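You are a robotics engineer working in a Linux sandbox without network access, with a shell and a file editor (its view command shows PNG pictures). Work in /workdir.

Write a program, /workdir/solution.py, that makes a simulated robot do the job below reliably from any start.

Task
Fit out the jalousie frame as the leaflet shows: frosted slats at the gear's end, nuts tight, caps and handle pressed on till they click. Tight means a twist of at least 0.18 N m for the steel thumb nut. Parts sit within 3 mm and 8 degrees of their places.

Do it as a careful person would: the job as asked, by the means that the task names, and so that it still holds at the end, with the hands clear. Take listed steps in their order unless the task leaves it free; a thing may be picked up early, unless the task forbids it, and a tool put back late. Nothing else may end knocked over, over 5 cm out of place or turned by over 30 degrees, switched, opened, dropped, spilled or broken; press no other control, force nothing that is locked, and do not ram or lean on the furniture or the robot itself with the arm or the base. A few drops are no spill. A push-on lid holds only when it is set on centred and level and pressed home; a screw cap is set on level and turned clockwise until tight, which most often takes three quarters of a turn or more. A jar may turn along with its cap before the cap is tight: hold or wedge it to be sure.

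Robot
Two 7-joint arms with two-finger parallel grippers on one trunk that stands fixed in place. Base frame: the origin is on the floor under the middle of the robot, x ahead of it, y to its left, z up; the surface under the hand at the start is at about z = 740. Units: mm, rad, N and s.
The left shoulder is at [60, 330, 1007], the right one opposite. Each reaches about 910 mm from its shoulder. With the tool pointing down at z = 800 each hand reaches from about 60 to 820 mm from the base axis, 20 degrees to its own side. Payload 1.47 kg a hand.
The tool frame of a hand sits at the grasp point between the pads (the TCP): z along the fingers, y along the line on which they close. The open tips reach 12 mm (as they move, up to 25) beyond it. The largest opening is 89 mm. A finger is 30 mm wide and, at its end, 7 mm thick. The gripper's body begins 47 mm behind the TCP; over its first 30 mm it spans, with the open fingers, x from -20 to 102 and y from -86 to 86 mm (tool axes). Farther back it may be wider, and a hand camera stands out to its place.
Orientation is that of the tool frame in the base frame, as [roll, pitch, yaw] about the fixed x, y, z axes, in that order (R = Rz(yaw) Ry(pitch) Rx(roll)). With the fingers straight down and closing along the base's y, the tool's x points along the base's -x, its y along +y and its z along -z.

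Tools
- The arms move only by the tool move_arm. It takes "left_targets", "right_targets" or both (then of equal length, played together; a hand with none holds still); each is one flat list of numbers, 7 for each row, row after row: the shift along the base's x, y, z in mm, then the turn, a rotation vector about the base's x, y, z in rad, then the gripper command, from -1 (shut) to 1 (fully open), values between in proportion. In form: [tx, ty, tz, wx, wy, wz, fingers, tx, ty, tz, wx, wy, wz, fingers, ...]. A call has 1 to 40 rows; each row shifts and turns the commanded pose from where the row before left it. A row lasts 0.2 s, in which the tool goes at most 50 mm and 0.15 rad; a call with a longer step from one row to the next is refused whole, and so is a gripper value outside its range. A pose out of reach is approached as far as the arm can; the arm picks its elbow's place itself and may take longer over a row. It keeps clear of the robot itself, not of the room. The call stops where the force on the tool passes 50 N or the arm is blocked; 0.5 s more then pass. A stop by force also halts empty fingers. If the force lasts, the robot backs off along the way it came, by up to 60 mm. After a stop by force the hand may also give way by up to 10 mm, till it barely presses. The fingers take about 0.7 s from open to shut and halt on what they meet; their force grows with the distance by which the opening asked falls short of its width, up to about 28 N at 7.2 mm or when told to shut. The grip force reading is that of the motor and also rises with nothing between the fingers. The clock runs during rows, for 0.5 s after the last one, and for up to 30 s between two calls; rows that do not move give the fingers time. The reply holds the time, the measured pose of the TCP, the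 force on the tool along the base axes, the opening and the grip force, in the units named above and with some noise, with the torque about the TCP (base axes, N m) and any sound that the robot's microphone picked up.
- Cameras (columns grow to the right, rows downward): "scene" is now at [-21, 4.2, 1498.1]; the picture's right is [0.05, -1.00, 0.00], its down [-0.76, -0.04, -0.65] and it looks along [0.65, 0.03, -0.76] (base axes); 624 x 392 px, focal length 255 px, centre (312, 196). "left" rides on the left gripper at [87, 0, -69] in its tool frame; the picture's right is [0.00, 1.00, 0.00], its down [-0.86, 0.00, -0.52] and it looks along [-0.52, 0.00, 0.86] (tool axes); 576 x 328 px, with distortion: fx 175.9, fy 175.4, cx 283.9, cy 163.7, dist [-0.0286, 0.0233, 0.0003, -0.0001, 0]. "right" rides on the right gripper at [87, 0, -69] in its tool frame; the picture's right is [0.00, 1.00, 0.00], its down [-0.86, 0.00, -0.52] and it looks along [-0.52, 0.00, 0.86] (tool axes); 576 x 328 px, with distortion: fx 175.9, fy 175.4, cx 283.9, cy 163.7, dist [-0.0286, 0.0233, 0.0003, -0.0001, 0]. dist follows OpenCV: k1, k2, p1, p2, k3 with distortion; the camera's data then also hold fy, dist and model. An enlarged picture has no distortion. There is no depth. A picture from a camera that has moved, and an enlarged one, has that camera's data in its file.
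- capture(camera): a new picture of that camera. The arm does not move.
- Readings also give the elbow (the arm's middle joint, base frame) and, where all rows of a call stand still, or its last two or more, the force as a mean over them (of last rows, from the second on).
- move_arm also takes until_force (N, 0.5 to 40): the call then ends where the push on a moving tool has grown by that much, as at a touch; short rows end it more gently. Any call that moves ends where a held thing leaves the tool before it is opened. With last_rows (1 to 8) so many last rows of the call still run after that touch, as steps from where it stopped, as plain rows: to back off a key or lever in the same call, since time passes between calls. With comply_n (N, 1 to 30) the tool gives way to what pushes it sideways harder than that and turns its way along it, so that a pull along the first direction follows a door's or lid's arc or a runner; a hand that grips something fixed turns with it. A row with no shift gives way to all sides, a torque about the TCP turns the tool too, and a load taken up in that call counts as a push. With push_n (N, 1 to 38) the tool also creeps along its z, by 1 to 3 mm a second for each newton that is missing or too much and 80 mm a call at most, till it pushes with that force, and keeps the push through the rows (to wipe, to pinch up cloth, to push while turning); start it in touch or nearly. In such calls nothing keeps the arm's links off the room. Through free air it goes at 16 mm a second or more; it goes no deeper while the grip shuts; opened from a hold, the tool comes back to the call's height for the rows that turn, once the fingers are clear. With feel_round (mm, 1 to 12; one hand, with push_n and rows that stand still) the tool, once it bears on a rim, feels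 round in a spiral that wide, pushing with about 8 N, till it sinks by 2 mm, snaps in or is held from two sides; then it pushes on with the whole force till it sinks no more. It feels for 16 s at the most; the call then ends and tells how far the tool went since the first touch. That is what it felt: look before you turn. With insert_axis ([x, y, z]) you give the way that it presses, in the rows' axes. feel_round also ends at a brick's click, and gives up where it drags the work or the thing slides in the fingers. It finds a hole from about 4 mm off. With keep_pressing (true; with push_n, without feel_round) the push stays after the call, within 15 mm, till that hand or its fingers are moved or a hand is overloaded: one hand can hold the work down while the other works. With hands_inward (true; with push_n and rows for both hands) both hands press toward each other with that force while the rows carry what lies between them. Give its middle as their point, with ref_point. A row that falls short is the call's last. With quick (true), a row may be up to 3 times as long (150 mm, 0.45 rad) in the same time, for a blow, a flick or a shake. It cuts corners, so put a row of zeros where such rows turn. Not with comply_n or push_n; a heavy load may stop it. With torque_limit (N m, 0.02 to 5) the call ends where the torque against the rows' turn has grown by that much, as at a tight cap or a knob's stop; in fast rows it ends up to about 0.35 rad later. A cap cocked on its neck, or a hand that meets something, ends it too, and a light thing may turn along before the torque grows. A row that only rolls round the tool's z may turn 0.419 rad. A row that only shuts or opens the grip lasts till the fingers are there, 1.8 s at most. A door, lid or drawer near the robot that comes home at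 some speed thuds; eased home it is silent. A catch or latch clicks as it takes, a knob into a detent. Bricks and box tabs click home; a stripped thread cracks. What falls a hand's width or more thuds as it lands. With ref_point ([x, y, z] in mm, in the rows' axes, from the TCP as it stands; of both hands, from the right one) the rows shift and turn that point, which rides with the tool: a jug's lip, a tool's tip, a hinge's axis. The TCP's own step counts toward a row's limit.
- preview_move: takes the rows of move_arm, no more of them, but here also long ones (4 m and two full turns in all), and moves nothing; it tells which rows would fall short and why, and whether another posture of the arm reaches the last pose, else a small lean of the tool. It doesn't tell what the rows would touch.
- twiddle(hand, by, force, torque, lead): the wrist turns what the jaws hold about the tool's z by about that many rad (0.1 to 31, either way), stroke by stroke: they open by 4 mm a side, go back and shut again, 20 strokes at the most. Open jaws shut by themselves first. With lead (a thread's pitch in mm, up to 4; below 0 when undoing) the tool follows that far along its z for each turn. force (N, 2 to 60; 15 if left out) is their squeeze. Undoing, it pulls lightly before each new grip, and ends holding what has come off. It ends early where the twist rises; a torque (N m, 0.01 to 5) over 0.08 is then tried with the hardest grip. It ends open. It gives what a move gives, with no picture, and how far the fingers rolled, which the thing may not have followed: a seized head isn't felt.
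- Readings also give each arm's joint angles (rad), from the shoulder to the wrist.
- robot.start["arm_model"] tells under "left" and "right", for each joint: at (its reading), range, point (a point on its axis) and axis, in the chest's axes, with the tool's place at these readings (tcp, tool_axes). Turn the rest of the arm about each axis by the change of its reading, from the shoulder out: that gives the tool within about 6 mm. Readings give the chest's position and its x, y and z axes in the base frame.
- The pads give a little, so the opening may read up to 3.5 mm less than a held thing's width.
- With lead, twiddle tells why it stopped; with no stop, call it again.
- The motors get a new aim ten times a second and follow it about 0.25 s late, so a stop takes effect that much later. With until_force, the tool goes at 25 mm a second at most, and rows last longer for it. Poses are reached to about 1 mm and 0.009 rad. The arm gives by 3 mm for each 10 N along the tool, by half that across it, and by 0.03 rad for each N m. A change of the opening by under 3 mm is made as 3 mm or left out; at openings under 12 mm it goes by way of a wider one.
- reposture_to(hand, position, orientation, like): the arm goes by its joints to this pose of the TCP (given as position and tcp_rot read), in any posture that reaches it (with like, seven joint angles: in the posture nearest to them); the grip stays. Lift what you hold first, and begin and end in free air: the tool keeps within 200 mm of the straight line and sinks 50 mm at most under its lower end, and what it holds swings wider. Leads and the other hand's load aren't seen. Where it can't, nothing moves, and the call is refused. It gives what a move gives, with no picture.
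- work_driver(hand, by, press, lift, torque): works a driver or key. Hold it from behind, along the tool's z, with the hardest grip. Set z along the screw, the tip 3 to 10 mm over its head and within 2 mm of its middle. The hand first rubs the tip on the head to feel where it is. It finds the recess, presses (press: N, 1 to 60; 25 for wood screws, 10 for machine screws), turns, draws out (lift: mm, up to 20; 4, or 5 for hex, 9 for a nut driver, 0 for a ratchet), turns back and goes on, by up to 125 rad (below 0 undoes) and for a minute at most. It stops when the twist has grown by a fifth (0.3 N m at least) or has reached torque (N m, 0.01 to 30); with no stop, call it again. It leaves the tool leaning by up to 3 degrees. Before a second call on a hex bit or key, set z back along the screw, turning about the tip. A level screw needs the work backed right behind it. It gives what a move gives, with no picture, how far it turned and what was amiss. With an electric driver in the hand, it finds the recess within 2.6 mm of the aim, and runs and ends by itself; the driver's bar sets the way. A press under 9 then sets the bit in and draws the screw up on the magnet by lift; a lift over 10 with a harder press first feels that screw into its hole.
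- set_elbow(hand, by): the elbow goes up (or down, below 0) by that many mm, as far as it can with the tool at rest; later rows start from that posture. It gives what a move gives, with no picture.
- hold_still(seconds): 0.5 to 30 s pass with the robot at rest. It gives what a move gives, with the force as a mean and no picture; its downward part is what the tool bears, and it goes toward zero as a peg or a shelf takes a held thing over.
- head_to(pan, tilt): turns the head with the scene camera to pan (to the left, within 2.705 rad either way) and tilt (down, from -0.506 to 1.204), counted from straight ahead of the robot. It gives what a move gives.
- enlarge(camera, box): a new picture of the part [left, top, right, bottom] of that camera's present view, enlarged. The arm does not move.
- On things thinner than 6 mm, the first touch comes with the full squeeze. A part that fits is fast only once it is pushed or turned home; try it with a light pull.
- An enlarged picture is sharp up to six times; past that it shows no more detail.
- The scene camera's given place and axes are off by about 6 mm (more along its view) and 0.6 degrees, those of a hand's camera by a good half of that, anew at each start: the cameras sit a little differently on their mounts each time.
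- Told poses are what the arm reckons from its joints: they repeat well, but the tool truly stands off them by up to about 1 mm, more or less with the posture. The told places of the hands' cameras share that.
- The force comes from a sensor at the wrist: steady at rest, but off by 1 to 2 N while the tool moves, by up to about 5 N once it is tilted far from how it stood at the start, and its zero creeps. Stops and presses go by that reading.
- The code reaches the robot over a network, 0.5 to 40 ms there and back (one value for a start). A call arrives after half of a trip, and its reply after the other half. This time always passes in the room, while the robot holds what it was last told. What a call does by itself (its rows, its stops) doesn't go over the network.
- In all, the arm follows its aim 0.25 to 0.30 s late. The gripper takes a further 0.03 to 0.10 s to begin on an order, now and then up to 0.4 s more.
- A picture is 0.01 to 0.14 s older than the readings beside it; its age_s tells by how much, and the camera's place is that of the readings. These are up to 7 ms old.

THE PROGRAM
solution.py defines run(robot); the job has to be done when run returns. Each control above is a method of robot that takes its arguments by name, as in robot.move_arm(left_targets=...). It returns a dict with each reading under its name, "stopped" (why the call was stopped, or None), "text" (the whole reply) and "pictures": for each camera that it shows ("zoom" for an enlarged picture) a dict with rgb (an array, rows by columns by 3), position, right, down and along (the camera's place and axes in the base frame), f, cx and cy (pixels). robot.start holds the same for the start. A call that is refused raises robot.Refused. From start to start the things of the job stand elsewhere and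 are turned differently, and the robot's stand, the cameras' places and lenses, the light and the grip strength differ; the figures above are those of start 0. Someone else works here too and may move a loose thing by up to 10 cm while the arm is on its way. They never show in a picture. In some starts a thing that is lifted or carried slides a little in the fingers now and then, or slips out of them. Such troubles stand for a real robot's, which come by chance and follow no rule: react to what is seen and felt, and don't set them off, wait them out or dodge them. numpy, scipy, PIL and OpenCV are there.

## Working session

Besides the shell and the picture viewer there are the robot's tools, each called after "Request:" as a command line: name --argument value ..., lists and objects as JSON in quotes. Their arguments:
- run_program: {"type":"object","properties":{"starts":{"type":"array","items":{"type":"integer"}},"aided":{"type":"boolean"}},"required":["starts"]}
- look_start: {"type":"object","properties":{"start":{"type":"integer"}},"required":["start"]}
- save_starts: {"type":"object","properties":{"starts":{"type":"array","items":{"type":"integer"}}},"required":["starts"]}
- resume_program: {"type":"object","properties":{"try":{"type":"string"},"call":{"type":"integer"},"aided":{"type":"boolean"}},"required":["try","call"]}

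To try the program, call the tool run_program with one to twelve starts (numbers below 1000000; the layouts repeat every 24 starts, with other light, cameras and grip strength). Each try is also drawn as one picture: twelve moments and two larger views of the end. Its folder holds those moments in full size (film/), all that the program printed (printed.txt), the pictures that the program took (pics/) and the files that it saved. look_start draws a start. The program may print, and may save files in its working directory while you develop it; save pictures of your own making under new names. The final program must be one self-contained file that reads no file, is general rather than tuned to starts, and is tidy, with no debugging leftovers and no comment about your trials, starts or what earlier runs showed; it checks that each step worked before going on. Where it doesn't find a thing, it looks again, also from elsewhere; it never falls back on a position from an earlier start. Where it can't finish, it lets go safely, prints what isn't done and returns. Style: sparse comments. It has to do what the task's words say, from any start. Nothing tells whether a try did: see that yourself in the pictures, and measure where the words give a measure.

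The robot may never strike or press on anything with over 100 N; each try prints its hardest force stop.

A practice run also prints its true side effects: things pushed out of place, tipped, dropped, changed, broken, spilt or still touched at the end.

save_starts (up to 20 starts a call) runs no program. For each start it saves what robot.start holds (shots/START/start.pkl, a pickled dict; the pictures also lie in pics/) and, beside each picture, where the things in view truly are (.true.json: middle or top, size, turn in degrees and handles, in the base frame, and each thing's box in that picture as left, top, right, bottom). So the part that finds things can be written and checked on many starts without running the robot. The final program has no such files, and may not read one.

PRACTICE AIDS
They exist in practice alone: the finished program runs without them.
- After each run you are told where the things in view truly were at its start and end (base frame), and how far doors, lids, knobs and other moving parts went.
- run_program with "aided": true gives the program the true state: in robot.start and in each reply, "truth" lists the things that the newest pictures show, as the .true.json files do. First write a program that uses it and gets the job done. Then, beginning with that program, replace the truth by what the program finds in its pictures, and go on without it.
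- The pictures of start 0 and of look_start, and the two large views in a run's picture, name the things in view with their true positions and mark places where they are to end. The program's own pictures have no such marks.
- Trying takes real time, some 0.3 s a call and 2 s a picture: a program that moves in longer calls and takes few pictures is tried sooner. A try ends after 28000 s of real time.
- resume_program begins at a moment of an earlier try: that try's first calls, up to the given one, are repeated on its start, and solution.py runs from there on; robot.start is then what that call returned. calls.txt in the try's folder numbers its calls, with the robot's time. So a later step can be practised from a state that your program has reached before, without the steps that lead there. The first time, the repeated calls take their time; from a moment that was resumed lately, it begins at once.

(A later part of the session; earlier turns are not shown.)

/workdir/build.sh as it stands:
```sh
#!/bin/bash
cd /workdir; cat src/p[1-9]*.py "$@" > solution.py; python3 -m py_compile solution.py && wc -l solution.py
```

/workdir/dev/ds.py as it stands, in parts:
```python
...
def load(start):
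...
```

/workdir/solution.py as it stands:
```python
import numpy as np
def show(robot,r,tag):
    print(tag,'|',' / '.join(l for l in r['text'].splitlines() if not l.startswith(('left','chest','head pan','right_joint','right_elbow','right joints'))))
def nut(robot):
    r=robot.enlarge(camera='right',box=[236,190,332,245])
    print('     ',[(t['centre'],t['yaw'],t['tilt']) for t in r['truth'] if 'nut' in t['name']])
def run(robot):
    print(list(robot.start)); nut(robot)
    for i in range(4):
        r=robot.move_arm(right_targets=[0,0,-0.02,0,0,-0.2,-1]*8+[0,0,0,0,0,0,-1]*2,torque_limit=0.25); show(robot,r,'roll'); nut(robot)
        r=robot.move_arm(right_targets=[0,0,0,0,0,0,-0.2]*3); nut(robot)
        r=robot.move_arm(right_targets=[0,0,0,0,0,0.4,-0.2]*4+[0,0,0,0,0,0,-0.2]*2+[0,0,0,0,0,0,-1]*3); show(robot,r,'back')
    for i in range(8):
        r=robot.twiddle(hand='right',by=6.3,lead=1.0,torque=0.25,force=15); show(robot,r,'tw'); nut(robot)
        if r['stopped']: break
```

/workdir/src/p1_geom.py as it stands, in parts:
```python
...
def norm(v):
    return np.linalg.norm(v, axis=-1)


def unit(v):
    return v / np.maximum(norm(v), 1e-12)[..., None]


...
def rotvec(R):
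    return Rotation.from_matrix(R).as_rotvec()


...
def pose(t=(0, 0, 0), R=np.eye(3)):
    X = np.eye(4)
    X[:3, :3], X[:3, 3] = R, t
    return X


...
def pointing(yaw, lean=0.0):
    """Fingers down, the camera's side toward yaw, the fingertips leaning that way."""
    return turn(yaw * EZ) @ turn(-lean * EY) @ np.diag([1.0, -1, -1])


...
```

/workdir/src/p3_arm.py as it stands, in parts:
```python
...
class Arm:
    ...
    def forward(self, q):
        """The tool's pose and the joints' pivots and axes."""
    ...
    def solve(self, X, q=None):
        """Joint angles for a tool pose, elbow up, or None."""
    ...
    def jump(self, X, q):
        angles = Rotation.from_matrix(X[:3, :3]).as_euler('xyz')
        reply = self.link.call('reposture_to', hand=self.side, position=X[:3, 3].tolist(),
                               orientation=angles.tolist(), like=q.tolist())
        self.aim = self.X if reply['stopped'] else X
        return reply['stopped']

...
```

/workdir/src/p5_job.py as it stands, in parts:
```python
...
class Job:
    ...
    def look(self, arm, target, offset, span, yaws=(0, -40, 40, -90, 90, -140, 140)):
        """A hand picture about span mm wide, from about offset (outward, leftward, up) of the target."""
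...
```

Request:
resume_program --try "012_start0" --call 383 --aided true

```text
start 0: the program ran to its end; ended at 990 s after 33 calls; force stops 0; side effects: none; picture: runs/013_start0/film.png
truly, at the start (base frame, mm): frosted glass slat middle [623.0, 419.0, 789.0], turned -92.0 degrees; frosted glass slat middle [723.0, 416.0, 789.0], turned -92.0 degrees; green glass slat middle [573.0, 420.0, 789.0], turned -92.0 degrees; green glass slat middle [673.0, 418.0, 789.0], turned -92.0 degrees; link bar middle [625.0, -187.0, 760.0], turned -86.0 degrees; link bar middle [629.0, -239.0, 760.0], turned -86.0 degrees; worm spindle middle [726.0, -412.0, 768.0], turned -57.0 degrees; gear housing middle [794.0, -238.0, 758.0], turned -139.0 degrees; keeper cap middle [555.0, -296.0, 758.0], turned -86.0 degrees; keeper cap middle [513.0, -299.0, 758.0], turned -86.0 degrees; keeper cap middle [651.0, -465.0, 749.0], turned 167.0 degrees; keeper cap middle [487.0, -453.0, 749.0], turned -136.0 degrees; steel thumb nut middle [598.0, -293.0, 765.0], turned -86.0 degrees; steel thumb nut middle [695.0, -326.0, 760.0], turned -20.0 degrees; tee handle middle [894.0, -311.0, 750.0], turned 169.0 degrees
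truly, at the end (base frame, mm): frosted glass slat middle [566.0, 74.0, 791.0], turned 90.0 degrees; frosted glass slat middle [625.0, 76.0, 791.0], turned 90.0 degrees; green glass slat middle [686.0, 74.0, 791.0], turned 90.0 degrees; green glass slat middle [745.0, 76.0, 791.0], turned -90.0 degrees; link bar middle [654.0, -70.0, 784.0], turned -90.0 degrees; link bar middle [655.0, 219.0, 784.0], turned -90.0 degrees; worm spindle middle [570.0, -125.0, 776.0], turned -42.0 degrees; gear housing middle [570.0, -125.0, 773.0], turned -90.0 degrees; keeper cap middle [555.0, -296.0, 758.0], turned -86.0 degrees; keeper cap middle [513.0, -299.0, 758.0], turned -86.0 degrees; keeper cap middle [651.0, -465.0, 749.0], turned 167.0 degrees; keeper cap middle [487.0, -453.0, 749.0], turned -136.0 degrees; steel thumb nut middle [610.0, -125.0, 781.0], turned -91.0 degrees; steel thumb nut middle [695.0, -326.0, 760.0], turned -20.0 degrees; tee handle middle [894.0, -311.0, 750.0], turned 169.0 degrees; fittings board middle [631.0, -265.0, 751.0], turned -86.0 degrees
.1] / right_mean force: [-0.06, -0.2, -0.21] / right_ft_torque: [-0.03, -0.06, 0.0] / right_gripper_width: 26.0 / right_grasp_force: 28.0
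tw | t: 865.5 / right_position: [609.7, -124.6, 818.4] / right_tcp_rot: [3.135, -0.002, -0.021] / right_ft_force: [0.1, 0.1, -0.2] / right_mean force: [0.07, 0.01, -0.18] / right_ft_torque: [-0.04, 0.0, -0.03] / right_gripper_width: 39.2 / right_grasp_force: 0.0 / fingers rolled: 6.301 / strokes: 4
      [([610.0, -125.0, 785.0], -93.0, 0), ([695.0, -326.0, 760.0], -20.0, 77)]
tw | t: 893.4 / right_position: [610.0, -124.7, 817.6] / right_tcp_rot: [3.133, -0.004, -0.04] / right_ft_force: [-0.3, -0.2, -0.4] / right_mean force: [-0.23, -0.15, -0.23] / right_ft_torque: [0.01, -0.06, -0.02] / right_gripper_width: 39.2 / right_grasp_force: 0.1 / fingers rolled: 6.301 / strokes: 4
      [([610.0, -125.0, 784.0], -94.0, 0), ([695.0, -326.0, 760.0], -20.0, 77)]
tw | t: 921.7 / right_position: [610.0, -124.6, 816.9] / right_tcp_rot: [3.124, -0.003, -0.065] / right_ft_force: [0.0, 0.0, -0.4] / right_mean force: [-0.17, -0.01, -0.29] / right_ft_torque: [-0.02, -0.02, -0.02] / right_gripper_width: 39.2 / right_grasp_force: 0.1 / fingers rolled: 6.301 / strokes: 4
      [([610.0, -125.0, 783.0], -96.0, 0), ([695.0, -326.0, 760.0], -20.0, 77)]
tw | t: 949.7 / right_position: [610.5, -124.4, 815.9] / right_tcp_rot: [3.122, -0.007, -0.094] / right_ft_force: [-0.3, -0.3, -0.7] / right_mean force: [-0.34, -0.26, -0.5] / right_ft_torque: [0.0, -0.05, -0.03] / right_gripper_width: 39.2 / right_grasp_force: 0.0 / fingers rolled: 6.301 / strokes: 4
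      [([610.0, -125.0, 782.0], -97.0, 0), ([695.0, -326.0, 760.0], -20.0, 77)]
tw | t: 978.1 / right_position: [610.6, -124.3, 815.0] / right_tcp_rot: [3.117, -0.007, -0.11] / right_ft_force: [-0.1, -0.3, -0.3] / right_mean force: [0.18, -0.16, -0.18] / right_ft_torque: [0.01, -0.02, -0.02] / right_gripper_width: 39.6 / right_grasp_force: 0.1 / fingers rolled: 6.301 / strokes: 4
      [([610.0, -125.0, 781.0], -86.0, 0), ([695.0, -326.0, 760.0], -20.0, 77)]
tw | t: 990.0 / right_position: [610.4, -124.8, 815.0] / right_tcp_rot: [3.126, -0.015, -0.391] / right_ft_force: [0.0, -0.1, -0.6] / right_mean force: [-0.01, -0.01, -0.42] / right_ft_torque: [-0.02, -0.01, -0.03] / right_gripper_width: 38.4 / right_grasp_force: 0.1 / fingers rolled: 0.175 / strokes: 2 / stopped: the twist at the wrist rose to the torque asked for
      [([610.0, -125.0, 781.0], -91.0, 0), ([695.0, -326.0, 760.0], -20.0, 77)]
```

```bash
cd /workdir; ls runs | tail -2; cat runs/013*/printed.txt | cut -c1-420
```

```text
012_start0
013_start0
['stopped', 'text', 't', 'left_position', 'left_tcp_rot', 'left_ft_force', 'left_mean force', 'left_ft_torque', 'left_gripper_width', 'left_grasp_force', 'left_joint angles', 'left_elbow', 'right_position', 'right_tcp_rot', 'right_ft_force', 'right_mean force', 'right_ft_torque', 'right_gripper_width', 'right_grasp_force', 'right_joint angles', 'right_elbow', 'chest position', 'chest axes', 'head pan, tilt', 'truth',
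      [([610.0, -125.0, 787.0], -85.0, 0), ([695.0, -326.0, 760.0], -20.0, 77)]
roll | t: 811.8 / right_position: [609.9, -124.8, 818.1] / right_tcp_rot: [3.14, 0.004, -1.599] / right_ft_force: [0.6, 0.4, -3.1] / right_mean force: [0.77, 0.25, -2.27] / right_ft_torque: [-0.04, -0.06, -0.05] / right_gripper_width: 26.0 / right_grasp_force: 28.3
      [([610.0, -125.0, 787.0], -177.0, 0), ([695.0, -326.0, 760.0], -20.0, 77)]
      [([610.0, -125.0, 787.0], -177.0, 0), ([695.0, -326.0, 760.0], -20.0, 77)]
back | t: 815.9 / right_position: [610.0, -124.8, 818.4] / right_tcp_rot: [-3.14, 0.0, 0.003] / right_ft_force: [-0.3, -1.1, 0.0] / right_mean force: [-0.19, -0.52, -0.12] / right_ft_torque: [0.03, -0.08, 0.0] / right_gripper_width: 26.0 / right_grasp_force: 28.0
roll | t: 818.5 / right_position: [609.8, -124.9, 818.1] / right_tcp_rot: [-3.14, 0.0, -1.599] / right_ft_force: [-0.4, -0.1, -0.5] / right_mean force: [-0.3, -0.04, -0.36] / right_ft_torque: [0.0, -0.03, -0.05] / right_gripper_width: 26.0 / right_grasp_force: 27.7
      [([610.0, -125.0, 786.0], 91.0, 0), ([695.0, -326.0, 760.0], -20.0, 77)]
      [([610.0, -125.0, 786.0], 91.0, 0), ([695.0, -326.0, 760.0], -20.0, 77)]
back | t: 822.7 / right_position: [610.3, -124.7, 818.5] / right_tcp_rot: [3.14, -0.005, 0.004] / right_ft_force: [1.2, -0.4, 0.6] / right_mean force: [0.27, -0.25, 0.25] / right_ft_torque: [-0.09, -0.07, 0.0] / right_gripper_width: 26.0 / right_grasp_force: 28.3
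roll | t: 825.3 / right_position: [609.9, -125.3, 818.2] / right_tcp_rot: [3.14, -0.001, -1.602] / right_ft_force: [-0.4, -2.5, -0.2] / right_mean force: [-0.55, -2.47, -0.17] / right_ft_torque: [-0.03, -0.05, 0.0] / right_gripper_width: 26.0 / right_grasp_force: 28.2
      [([610.0, -125.0, 786.0], 0.0, 0), ([695.0, -326.0, 760.0], -20.0, 77)]
      [([610.0, -125.0, 786.0], 0.0, 0), ([695.0, -326.0, 760.0], -20.0, 77)]
back | t: 829.6 / right_position: [609.8, -124.7, 818.2] / right_tcp_rot: [3.138, -0.004, 0.002] / right_ft_force: [-0.4, -0.8, 0.1] / right_mean force: [-0.25, -0.33, -0.07] / right_ft_torque: [-0.07, -0.03, -0.01] / right_gripper_width: 26.0 / right_grasp_force: 28.3
roll | t: 833.0 / right_position: [609.9, -124.8, 817.9] / right_tcp_rot: [3.138, -0.002, -1.597] / right_ft_force: [0.5, 0.2, -0.4] / right_mean force: [0.59, 0.17, -0.44] / right_ft_torque: [-0.01, 0.0, -0.05] / right_gripper_width: 26.0 / right_grasp_force: 28.2
      [([610.0, -125.0, 786.0], -92.0, 0), ([695.0, -326.0, 760.0], -20.0, 77)]
      [([610.0, -125.0, 786.0], -92.0, 0), ([695.0, -326.0, 760.0], -20.0, 77)]
back | t: 838.1 / right_position: [609.8, -124.7, 818.9] / right_tcp_rot: [3.14, -0.002, -0.002] / right_ft_force: [0.0, -0.5, -0.1] / right_mean force: [-0.06, -0.2, -0.21] / right_ft_torque: [-0.03, -0.06, 0.0] / right_gripper_width: 26.0 / right_grasp_force: 28.0
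tw | t: 865.5 / right_position: [609.7, -124.6, 818.4] / right_tcp_rot: [3.135, -0.002, -0.021] / right_ft_force: [0.1, 0.1, -0.2] / right_mean force: [0.07, 0.01, -0.18] / right_ft_torque: [-0.04, 0.0, -0.03] / right_gripper_width: 39.2 / right_grasp_force: 0.0 / fingers rolled: 6.301 / strokes: 4
      [([610.0, -125.0, 785.0], -93.0, 0), ([695.0, -326.0, 760.0], -20.0, 77)]
tw | t: 893.4 / right_position: [610.0, -124.7, 817.6] / right_tcp_rot: [3.133, -0.004, -0.04] / right_ft_force: [-0.3, -0.2, -0.4] / right_mean force: [-0.23, -0.15, -0.23] / right_ft_torque: [0.01, -0.06, -0.02] / right_gripper_width: 39.2 / right_grasp_force: 0.1 / fingers rolled: 6.301 / strokes: 4
      [([610.0, -125.0, 784.0], -94.0, 0), ([695.0, -326.0, 760.0], -20.0, 77)]
tw | t: 921.7 / right_position: [610.0, -124.6, 816.9] / right_tcp_rot: [3.124, -0.003, -0.065] / right_ft_force: [0.0, 0.0, -0.4] / right_mean force: [-0.17, -0.01, -0.29] / right_ft_torque: [-0.02, -0.02, -0.02] / right_gripper_width: 39.2 / right_grasp_force: 0.1 / fingers rolled: 6.301 / strokes: 4
      [([610.0, -125.0, 783.0], -96.0, 0), ([695.0, -326.0, 760.0], -20.0, 77)]
tw | t: 949.7 / right_position: [610.5, -124.4, 815.9] / right_tcp_rot: [3.122, -0.007, -0.094] / right_ft_force: [-0.3, -0.3, -0.7] / right_mean force: [-0.34, -0.26, -0.5] / right_ft_torque: [0.0, -0.05, -0.03] / right_gripper_width: 39.2 / right_grasp_force: 0.0 / fingers rolled: 6.301 / strokes: 4
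      [([610.0, -125.0, 782.0], -97.0, 0), ([695.0, -326.0, 760.0], -20.0, 77)]
tw | t: 978.1 / right_position: [610.6, -124.3, 815.0] / right_tcp_rot: [3.117, -0.007, -0.11] / right_ft_force: [-0.1, -0.3, -0.3] / right_mean force: [0.18, -0.16, -0.18] / right_ft_torque: [0.01, -0.02, -0.02] / right_gripper_width: 39.6 / right_grasp_force: 0.1 / fingers rolled: 6.301 / strokes: 4
      [([610.0, -125.0, 781.0], -86.0, 0), ([695.0, -326.0, 760.0], -20.0, 77)]
tw | t: 990.0 / right_position: [610.4, -124.8, 815.0] / right_tcp_rot: [3.126, -0.015, -0.391] / right_ft_force: [0.0, -0.1, -0.6] / right_mean force: [-0.01, -0.01, -0.42] / right_ft_torque: [-0.02, -0.01, -0.03] / right_gripper_width: 38.4 / right_grasp_force: 0.1 / fingers rolled: 0.175 / strokes: 2 / stopped: the twist at the wrist rose to the torque asked for
      [([610.0, -125.0, 781.0], -91.0, 0), ([695.0, -326.0, 760.0], -20.0, 77)]
```

```bash
cd /workdir; cat > dev/h_refuse.py <<'E'
def run(robot):
    job=Job(robot); L,R=job.left,job.right
    for a in(L,R): a.jump(a.home,a.solve(a.home))
    def pv(a,X):
        r=robot.preview_move(right_targets=[*map(float,X[:3,3]-a.aim[:3,3]),*map(float,rotvec(X[:3,:3]@a.aim[:3,:3].T)),1])
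        return r['text'].replace('\n',' / ')[:330], list(r)
    first=True
    for P in([400,60,800],[450,-200,860],[380,-330,800]):
      for yaw,lean in((0,0),(0,31),(0,45),(180,-45),(160,0),(160,31),(90,31),(0,-30)):
        P=np.array(P,float); d=P-R.shoulder; X=pose(P,pointing(np.arctan2(d[1],d[0])+yaw*DEG,lean*DEG)); q=R.solve(X)
        txt,keys=pv(R,X)
        if first: print(keys); first=False
        res='noik'
        if q is not None:
            try: R.jump(X,q); res='ok '+str(R.joints-q)
            except Trouble as e: res=str(e)[26:]
        print(P,yaw,lean,q,res,'\n      ',txt)
E
./build.sh dev/h_base.py dev/h_refuse.py
```

```text
1132 solution.py
```

Request:
run_program --starts '[0]' --aided true

```text
start 0: the program ran to its end; ended at 52 s after 45 calls; force stops 0; side effects: none; picture: runs/014_start0/film.png
truly, at the start (base frame, mm): frosted glass slat middle [623.0, 419.0, 789.0], turned -92.0 degrees; frosted glass slat middle [723.0, 416.0, 789.0], turned -92.0 degrees; green glass slat middle [573.0, 420.0, 789.0], turned -92.0 degrees; green glass slat middle [673.0, 418.0, 789.0], turned -92.0 degrees; link bar middle [625.0, -187.0, 760.0], turned -86.0 degrees; link bar middle [629.0, -239.0, 760.0], turned -86.0 degrees; worm spindle middle [726.0, -412.0, 768.0], turned -57.0 degrees; gear housing middle [794.0, -238.0, 758.0], turned -139.0 degrees; keeper cap middle [555.0, -296.0, 758.0], turned -86.0 degrees; keeper cap middle [513.0, -299.0, 758.0], turned -86.0 degrees; keeper cap middle [651.0, -465.0, 749.0], turned 167.0 degrees; keeper cap middle [487.0, -453.0, 749.0], turned -136.0 degrees; steel thumb nut middle [598.0, -293.0, 765.0], turned -86.0 degrees; steel thumb nut middle [695.0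, -326.0, 760.0], turned -20.0 degrees; tee handle middle [894.0, -311.0, 750.0], turned 169.0 degrees
truly, at the end (base frame, mm): frosted glass slat middle [623.0, 419.0, 789.0], turned -92.0 degrees; frosted glass slat middle [723.0, 416.0, 789.0], turned -92.0 degrees; green glass slat middle [573.0, 420.0, 789.0], turned -92.0 degrees; green glass slat middle [673.0, 418.0, 789.0], turned -92.0 degrees; link bar middle [625.0, -187.0, 760.0], turned -86.0 degrees; link bar middle [629.0, -239.0, 760.0], turned -86.0 degrees; worm spindle middle [726.0, -412.0, 768.0], turned -57.0 degrees; gear housing middle [794.0, -238.0, 758.0], turned -139.0 degrees; keeper cap middle [555.0, -296.0, 758.0], turned -86.0 degrees; keeper cap middle [513.0, -299.0, 758.0], turned -86.0 degrees; keeper cap middle [651.0, -465.0, 749.0], turned 167.0 degrees; keeper cap middle [487.0, -453.0, 749.0], turned -136.0 degrees; steel thumb nut middle [598.0, -293.0, 765.0], turned -86.0 degrees; steel thumb nut middle [695.0, -326.0, 760.0], turned -20.0 degrees; tee handle middle [894.0, -311.0, 750.0], turned 169.0 degrees; fittings board middle [631.0, -265.0, 751.0], turned -86.0 degrees
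 0.   -0.04 -0.    0.02] 
       every row is in reach
[400.  60. 800.] 160 31 [ 0.77  0.79  0.03  1.37  0.13  1.5  -2.9 ] ok [-0.04 -0.    0.06  0.01 -0.04 -0.01  0.02] 
       every row is in reach
[400.  60. 800.] 90 31 [ 0.54  0.48  0.13  1.95  0.6   0.92 -2.18] ok [-0.03  0.    0.03  0.   -0.02 -0.    0.02] 
       every row is in reach
[400.  60. 800.] 0 -30 [ 0.85  0.8  -0.    1.35  0.    1.52 -0.  ] ok [-0.   -0.    0.01  0.   -0.01 -0.    0.  ] 
       every row is in reach
[ 450. -200.  860.] 0 0 [ 0.32 -0.03  0.    2.41 -0.    0.76 -0.  ] ok [ 0.06 -0.   -0.06  0.   -0.    0.    0.  ] 
       every row is in reach
[ 450. -200.  860.] 0 31 [ 0.32 -0.19 -0.    2.87  0.   -0.08 -0.  ] ok [ 0.03  0.   -0.05  0.   -0.07 -0.    0.05] 
       every row is in reach
[ 450. -200.  860.] 0 45 [ 0.32 -0.04 -0.    2.99 -0.   -0.59 -0.  ] ok [-0.09  0.    0.09  0.   -0.   -0.    0.01] 
       every row is in reach
[ 450. -200.  860.] 180 -45 None noik 
       every row is in reach
[ 450. -200.  860.] 160 0 [ 0.32 -0.03  0.    2.41 -0.    0.76 -2.79] ok [ 0.07  0.   -0.07 -0.    0.    0.   -0.  ] 
       every row is in reach
[ 450. -200.  860.] 160 31 [ 0.23  0.36  0.02  1.89  0.13  1.42 -2.92] ok [-0.01 -0.    0.01  0.01 -0.   -0.01  0.  ] 
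       every row is in reach
[ 450. -200.  860.] 90 31 [ 0.03  0.07  0.05  2.33  0.64  0.99 -2.24] ok [ 0.1   0.   -0.1   0.    0.01  0.   -0.01] 
       every row is in reach
[ 450. -200.  860.] 0 -30 [ 0.32  0.36  0.    1.88 -0.    1.43 -0.  ] ok [ 0.01 -0.   -0.01  0.    0.   -0.   -0.  ] 
       every row is in reach
[ 380. -330.  800.] 0 0 [ 0.   -0.16  0.    2.78 -0.    0.52 -0.  ] ok [-0.  0. -0.  0. -0. -0. -0.] 
       every row is in reach
[ 380. -330.  800.] 0 31 None noik 
       every row is in reach
[ 380. -330.  800.] 0 45 None noik 
       every row is in reach
[ 380. -330.  800.] 180 -45 None noik 
       every row is in reach
[ 380. -330.  800.] 160 0 [ 0.   -0.16  0.    2.78 -0.    0.52 -2.79] ok [ 0.02 -0.   -0.02  0.   -0.   -0.    0.  ] 
       every row is in reach
[ 380. -330.  800.] 160 31 [-0.1   0.21  0.01  2.3   0.14  1.16 -2.97] ok [-0.01 -0.    0.01  0.   -0.   -0.    0.  ] 
       every row is in reach
[ 380. -330.  800.] 90 31 [-0.29 -0.02  0.01  2.65  0.74  0.83 -2.44] ok [ 0.08 -0.   -0.08  0.    0.01 -0.   -0.01] 
       every row is in reach
[ 380. -330.  800.] 0 -30 [ 0.    0.21  0.    2.3  -0.    1.16 -0.  ] ok [ 0.04 -0.   -0.05  0.    0.01 -0.   -0.01] 
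       every row is in reach
```

```bash
cd /workdir; cat runs/014*/printed.txt | cut -c1-350; python3 -c "
import pickle;s=pickle.load(open('shots/0/start.pkl','rb'));print(s['arm_model']['right'])"
```

```text
['stopped', 'text', 'every row is in reach', 'truth', 'pictures']
[400.  60. 800.] 0 0 [ 0.85  0.39  0.    2.04 -0.    0.7  -0.  ] ok [ 0.01  0.   -0.01 -0.    0.01  0.   -0.  ] 
       every row is in reach
[400.  60. 800.] 0 31 [ 0.85  0.31 -0.    2.5  -0.   -0.2  -0.  ] ok [-0.03  0.    0.02 -0.    0.    0.   -0.01] 
       every row is in reach
[400.  60. 800.] 0 45 [ 0.85  0.43  0.    2.59 -0.   -0.66 -0.  ] ok [-0.02 -0.    0.02  0.    0.01  0.01 -0.01] 
       every row is in reach
[400.  60. 800.] 180 -45 None noik 
       every row is in reach
[400.  60. 800.] 160 0 [ 0.85  0.39  0.    2.04 -0.    0.71 -2.79] ok [-0.06  0.    0.06  0.   -0.04 -0.    0.02] 
       every row is in reach
[400.  60. 800.] 160 31 [ 0.77  0.79  0.03  1.37  0.13  1.5  -2.9 ] ok [-0.04 -0.    0.06  0.01 -0.04 -0.01  0.02] 
       every row is in reach
[400.  60. 800.] 90 31 [ 0.54  0.48  0.13  1.95  0.6   0.92 -2.18] ok [-0.03  0.    0.03  0.   -0.02 -0.    0.02] 
       every row is in reach
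[400.  60. 800.] 0 -30 [ 0.85  0.8  -0.    1.35  0.    1.52 -0.  ] ok [-0.   -0.    0.01  0.   -0.01 -0.    0.  ] 
       every row is in reach
[ 450. -200.  860.] 0 0 [ 0.32 -0.03  0.    2.41 -0.    0.76 -0.  ] ok [ 0.06 -0.   -0.06  0.   -0.    0.    0.  ] 
       every row is in reach
[ 450. -200.  860.] 0 31 [ 0.32 -0.19 -0.    2.87  0.   -0.08 -0.  ] ok [ 0.03  0.   -0.05  0.   -0.07 -0.    0.05] 
       every row is in reach
[ 450. -200.  860.] 0 45 [ 0.32 -0.04 -0.    2.99 -0.   -0.59 -0.  ] ok [-0.09  0.    0.09  0.   -0.   -0.    0.01] 
       every row is in reach
[ 450. -200.  860.] 180 -45 None noik 
       every row is in reach
[ 450. -200.  860.] 160 0 [ 0.32 -0.03  0.    2.41 -0.    0.76 -2.79] ok [ 0.07  0.   -0.07 -0.    0.    0.   -0.  ] 
       every row is in reach
[ 450. -200.  860.] 160 31 [ 0.23  0.36  0.02  1.89  0.13  1.42 -2.92] ok [-0.01 -0.    0.01  0.01 -0.   -0.01  0.  ] 
       every row is in reach
[ 450. -200.  860.] 90 31 [ 0.03  0.07  0.05  2.33  0.64  0.99 -2.24] ok [ 0.1   0.   -0.1   0.    0.01  0.   -0.01] 
       every row is in reach
[ 450. -200.  860.] 0 -30 [ 0.32  0.36  0.    1.88 -0.    1.43 -0.  ] ok [ 0.01 -0.   -0.01  0.    0.   -0.   -0.  ] 
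       every row is in reach
[ 380. -330.  800.] 0 0 [ 0.   -0.16  0.    2.78 -0.    0.52 -0.  ] ok [-0.  0. -0.  0. -0. -0. -0.] 
       every row is in reach
[ 380. -330.  800.] 0 31 None noik 
       every row is in reach
[ 380. -330.  800.] 0 45 None noik 
       every row is in reach
[ 380. -330.  800.] 180 -45 None noik 
       every row is in reach
[ 380. -330.  800.] 160 0 [ 0.   -0.16  0.    2.78 -0.    0.52 -2.79] ok [ 0.02 -0.   -0.02  0.   -0.   -0.    0.  ] 
       every row is in reach
[ 380. -330.  800.] 160 31 [-0.1   0.21  0.01  2.3   0.14  1.16 -2.97] ok [-0.01 -0.    0.01  0.   -0.   -0.    0.  ] 
       every row is in reach
[ 380. -330.  800.] 90 31 [-0.29 -0.02  0.01  2.65  0.74  0.83 -2.44] ok [ 0.08 -0.   -0.08  0.    0.01 -0.   -0.01] 
       every row is in reach
[ 380. -330.  800.] 0 -30 [ 0.    0.21  0.    2.3  -0.    1.16 -0.  ] ok [ 0.04 -0.   -0.05  0.    0.01 -0.   -0.01] 
       every row is in reach
{'at': [-0.94143, -0.2693, 0.13875, 2.06874, 0.03805, 1.33989, 2.32495], 'range': [[-3.05433, 3.05433], [-2.02458, 2.05949], [-3.05433, 3.05433], [-0.05236, 3.15905], [-3.05433, 3.05433], [-1.65806, 3.10669], [-3.05433, 3.05433]], 'point': [[60.0, -330.0, 0.0], [60.0, -330.0, 0.0], [14.1, -267.0, 282.4], [49.5, -303.2, 296.3], [292.1, -557.1, 293.3], [292.1, -557.1, 293.3], [344.2, -612.4, 196.2]], 'axis': [[0.0, 0.0, 1.0], [0.8084, 0.5886, 0.0], [-0.1566, 0.2151, 0.964], [0.7222, 0.6907, -0.0368], [0.6667, -0.7093, -0.2289], [0.7286, 0.6849, 0.0002], [0.0001, 0.0002, -1.0]], 'slides': [False, False, False, False, False, False, False], 'tcp': [344.2, -612.4, 46.4], 'tool_axes': [[-1.0, -0.0003, -0.0001], [-0.0003, 1.0, 0.0002], [0.0001, 0.0002, -1.0]]}
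```

```bash
cd /workdir; cat > dev/h_refuse.py <<'E'
_jump=Arm.jump
def jump(self,X,q):
    q0=self.joints; P=np.array([self.forward(x)[0][:3,3] for x in np.linspace(q0,q,21)])
    sink=min(P[0,2],P[-1,2])-P[:,2].min(); dev=norm(np.cross(P-P[0],unit(P[-1]-P[0]))).max()
    try:
        r=_jump(self,X,q); print('ok sink %.0f dev %.0f dq %.2f'%(sink,dev,np.abs(self.joints-q).max()),q); return r
    except Trouble as e:
        print('REFUSED sink %.0f dev %.0f'%(sink,dev),q0,q,self.X[:3,3],X[:3,3],X[:3,2],robot_.preview_move(right_targets=[*map(float,X[:3,3]-self.aim[:3,3]),*map(float,rotvec(X[:3,:3]@self.aim[:3,:3].T)),1])['text'][:300]); raise
Arm.jump=jump
def run(robot):
    global robot_; robot_=robot
    job=Job(robot); L,R=job.left,job.right
    for a in(L,R): a.jump(a.home,a.solve(a.home))
    Arm.photo=lambda *a: None
    for P in([487,-453,749],[400,-300,749],[370,-340,749],[440,-150,749]):
        for off in((-10,0,230),(-50,110,220),(-50,-110,220)):
            try: job.look(R,np.array(P,float),off,150)
            except Trouble as e: print(e)
E
./build.sh dev/h_base.py dev/h_refuse.py
```

```text
1133 solution.py
```

Request:
run_program --starts '[0]' --aided true

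```text
start 0: the program ran to its end; ended at 44 s after 15 calls; force stops 0; side effects: none; picture: runs/015_start0/film.png
truly, at the start (base frame, mm): frosted glass slat middle [623.0, 419.0, 789.0], turned -92.0 degrees; frosted glass slat middle [723.0, 416.0, 789.0], turned -92.0 degrees; green glass slat middle [573.0, 420.0, 789.0], turned -92.0 degrees; green glass slat middle [673.0, 418.0, 789.0], turned -92.0 degrees; link bar middle [625.0, -187.0, 760.0], turned -86.0 degrees; link bar middle [629.0, -239.0, 760.0], turned -86.0 degrees; worm spindle middle [726.0, -412.0, 768.0], turned -57.0 degrees; gear housing middle [794.0, -238.0, 758.0], turned -139.0 degrees; keeper cap middle [555.0, -296.0, 758.0], turned -86.0 degrees; keeper cap middle [513.0, -299.0, 758.0], turned -86.0 degrees; keeper cap middle [651.0, -465.0, 749.0], turned 167.0 degrees; keeper cap middle [487.0, -453.0, 749.0], turned -136.0 degrees; steel thumb nut middle [598.0, -293.0, 765.0], turned -86.0 degrees; steel thumb nut middle [695.0, -326.0, 760.0], turned -20.0 degrees; tee handle middle [894.0, -311.0, 750.0], turned 169.0 degrees
truly, at the end (base frame, mm): frosted glass slat middle [623.0, 419.0, 789.0], turned -92.0 degrees; frosted glass slat middle [723.0, 416.0, 789.0], turned -92.0 degrees; green glass slat middle [573.0, 420.0, 789.0], turned -92.0 degrees; green glass slat middle [673.0, 418.0, 789.0], turned -92.0 degrees; link bar middle [625.0, -187.0, 760.0], turned -86.0 degrees; link bar middle [629.0, -239.0, 760.0], turned -86.0 degrees; worm spindle middle [726.0, -412.0, 768.0], turned -57.0 degrees; gear housing middle [794.0, -238.0, 758.0], turned -139.0 degrees; keeper cap middle [555.0, -296.0, 758.0], turned -86.0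 degrees; keeper cap middle [513.0, -299.0, 758.0], turned -86.0 degrees; keeper cap middle [651.0, -465.0, 749.0], turned 167.0 degrees; keeper cap middle [487.0, -453.0, 749.0], turned -136.0 degrees; steel thumb nut middle [598.0, -293.0, 765.0], turned -86.0 degrees; steel thumb nut middle [695.0, -326.0, 760.0], turned -20.0 degrees; tee handle middle [894.0, -311.0, 750.0], turned 169.0 degrees; fittings board middle [631.0, -265.0, 751.0], turned -86.0 degrees
ok sink 0 dev 75 dq 0.02 [-0.76 -0.49 -0.    2.18  0.    1.45 -0.06]
ok sink 0 dev 2 dq 0.02 [-0.76 -0.49  0.    2.18  0.    1.45 -0.06]
ok sink 0 dev 49 dq 0.04 [-0.28 -0.31 -0.    2.91  0.   -0.   -0.  ]
REFUSED sink 0 dev 54 [-0.29 -0.31  0.02  2.91  0.04  0.   -0.03] [-1.25 -0.54  1.32  3.   -0.37 -0.49  0.9 ] [ 439.4 -439.2  875.1] [ 457.12 -329.95  858.69] [ 0.68 -0.2  -0.71] every row is in reach
reposture_to was refused: it found no way there; nothing moved
ok sink 0 dev 54 dq 0.06 [ 0.69 -0.54 -1.32  3.    0.37 -0.49 -0.9 ]
ok sink 0 dev 88 dq 0.02 [ 0.26 -0.66  0.13  3.   -0.7   0.59  1.53]
ok sink 1 dev 7 dq 0.05 [ 0.89 -0.34  0.06  2.85 -1.03  0.94  2.32]
ok sink 47 dev 82 dq 0.01 [-0.71 -0.34 -0.06  2.85  1.03  0.94 -2.32]
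ok sink 0 dev 30 dq 0.00 [-0.03 -0.95  0.    2.92 -0.    1.17 -0.  ]
ok sink 0 dev 21 dq 0.04 [ 0.88 -0.42  0.06  2.91 -0.95  1.01  2.34]
ok sink 46 dev 80 dq 0.02 [-0.95 -0.42 -0.06  2.91  0.95  1.01 -2.34]
ok sink 36 dev 47 dq 0.01 [ 0.44 -0.41 -0.    2.99  0.    0.02 -0.  ]
ok sink 0 dev 8 dq 0.03 [ 0.51 -0.48  0.25  3.02 -0.55  0.09  0.85]
ok sink 0 dev 29 dq 0.04 [ 0.38 -0.48 -0.25  3.02  0.55  0.09 -0.85]
```

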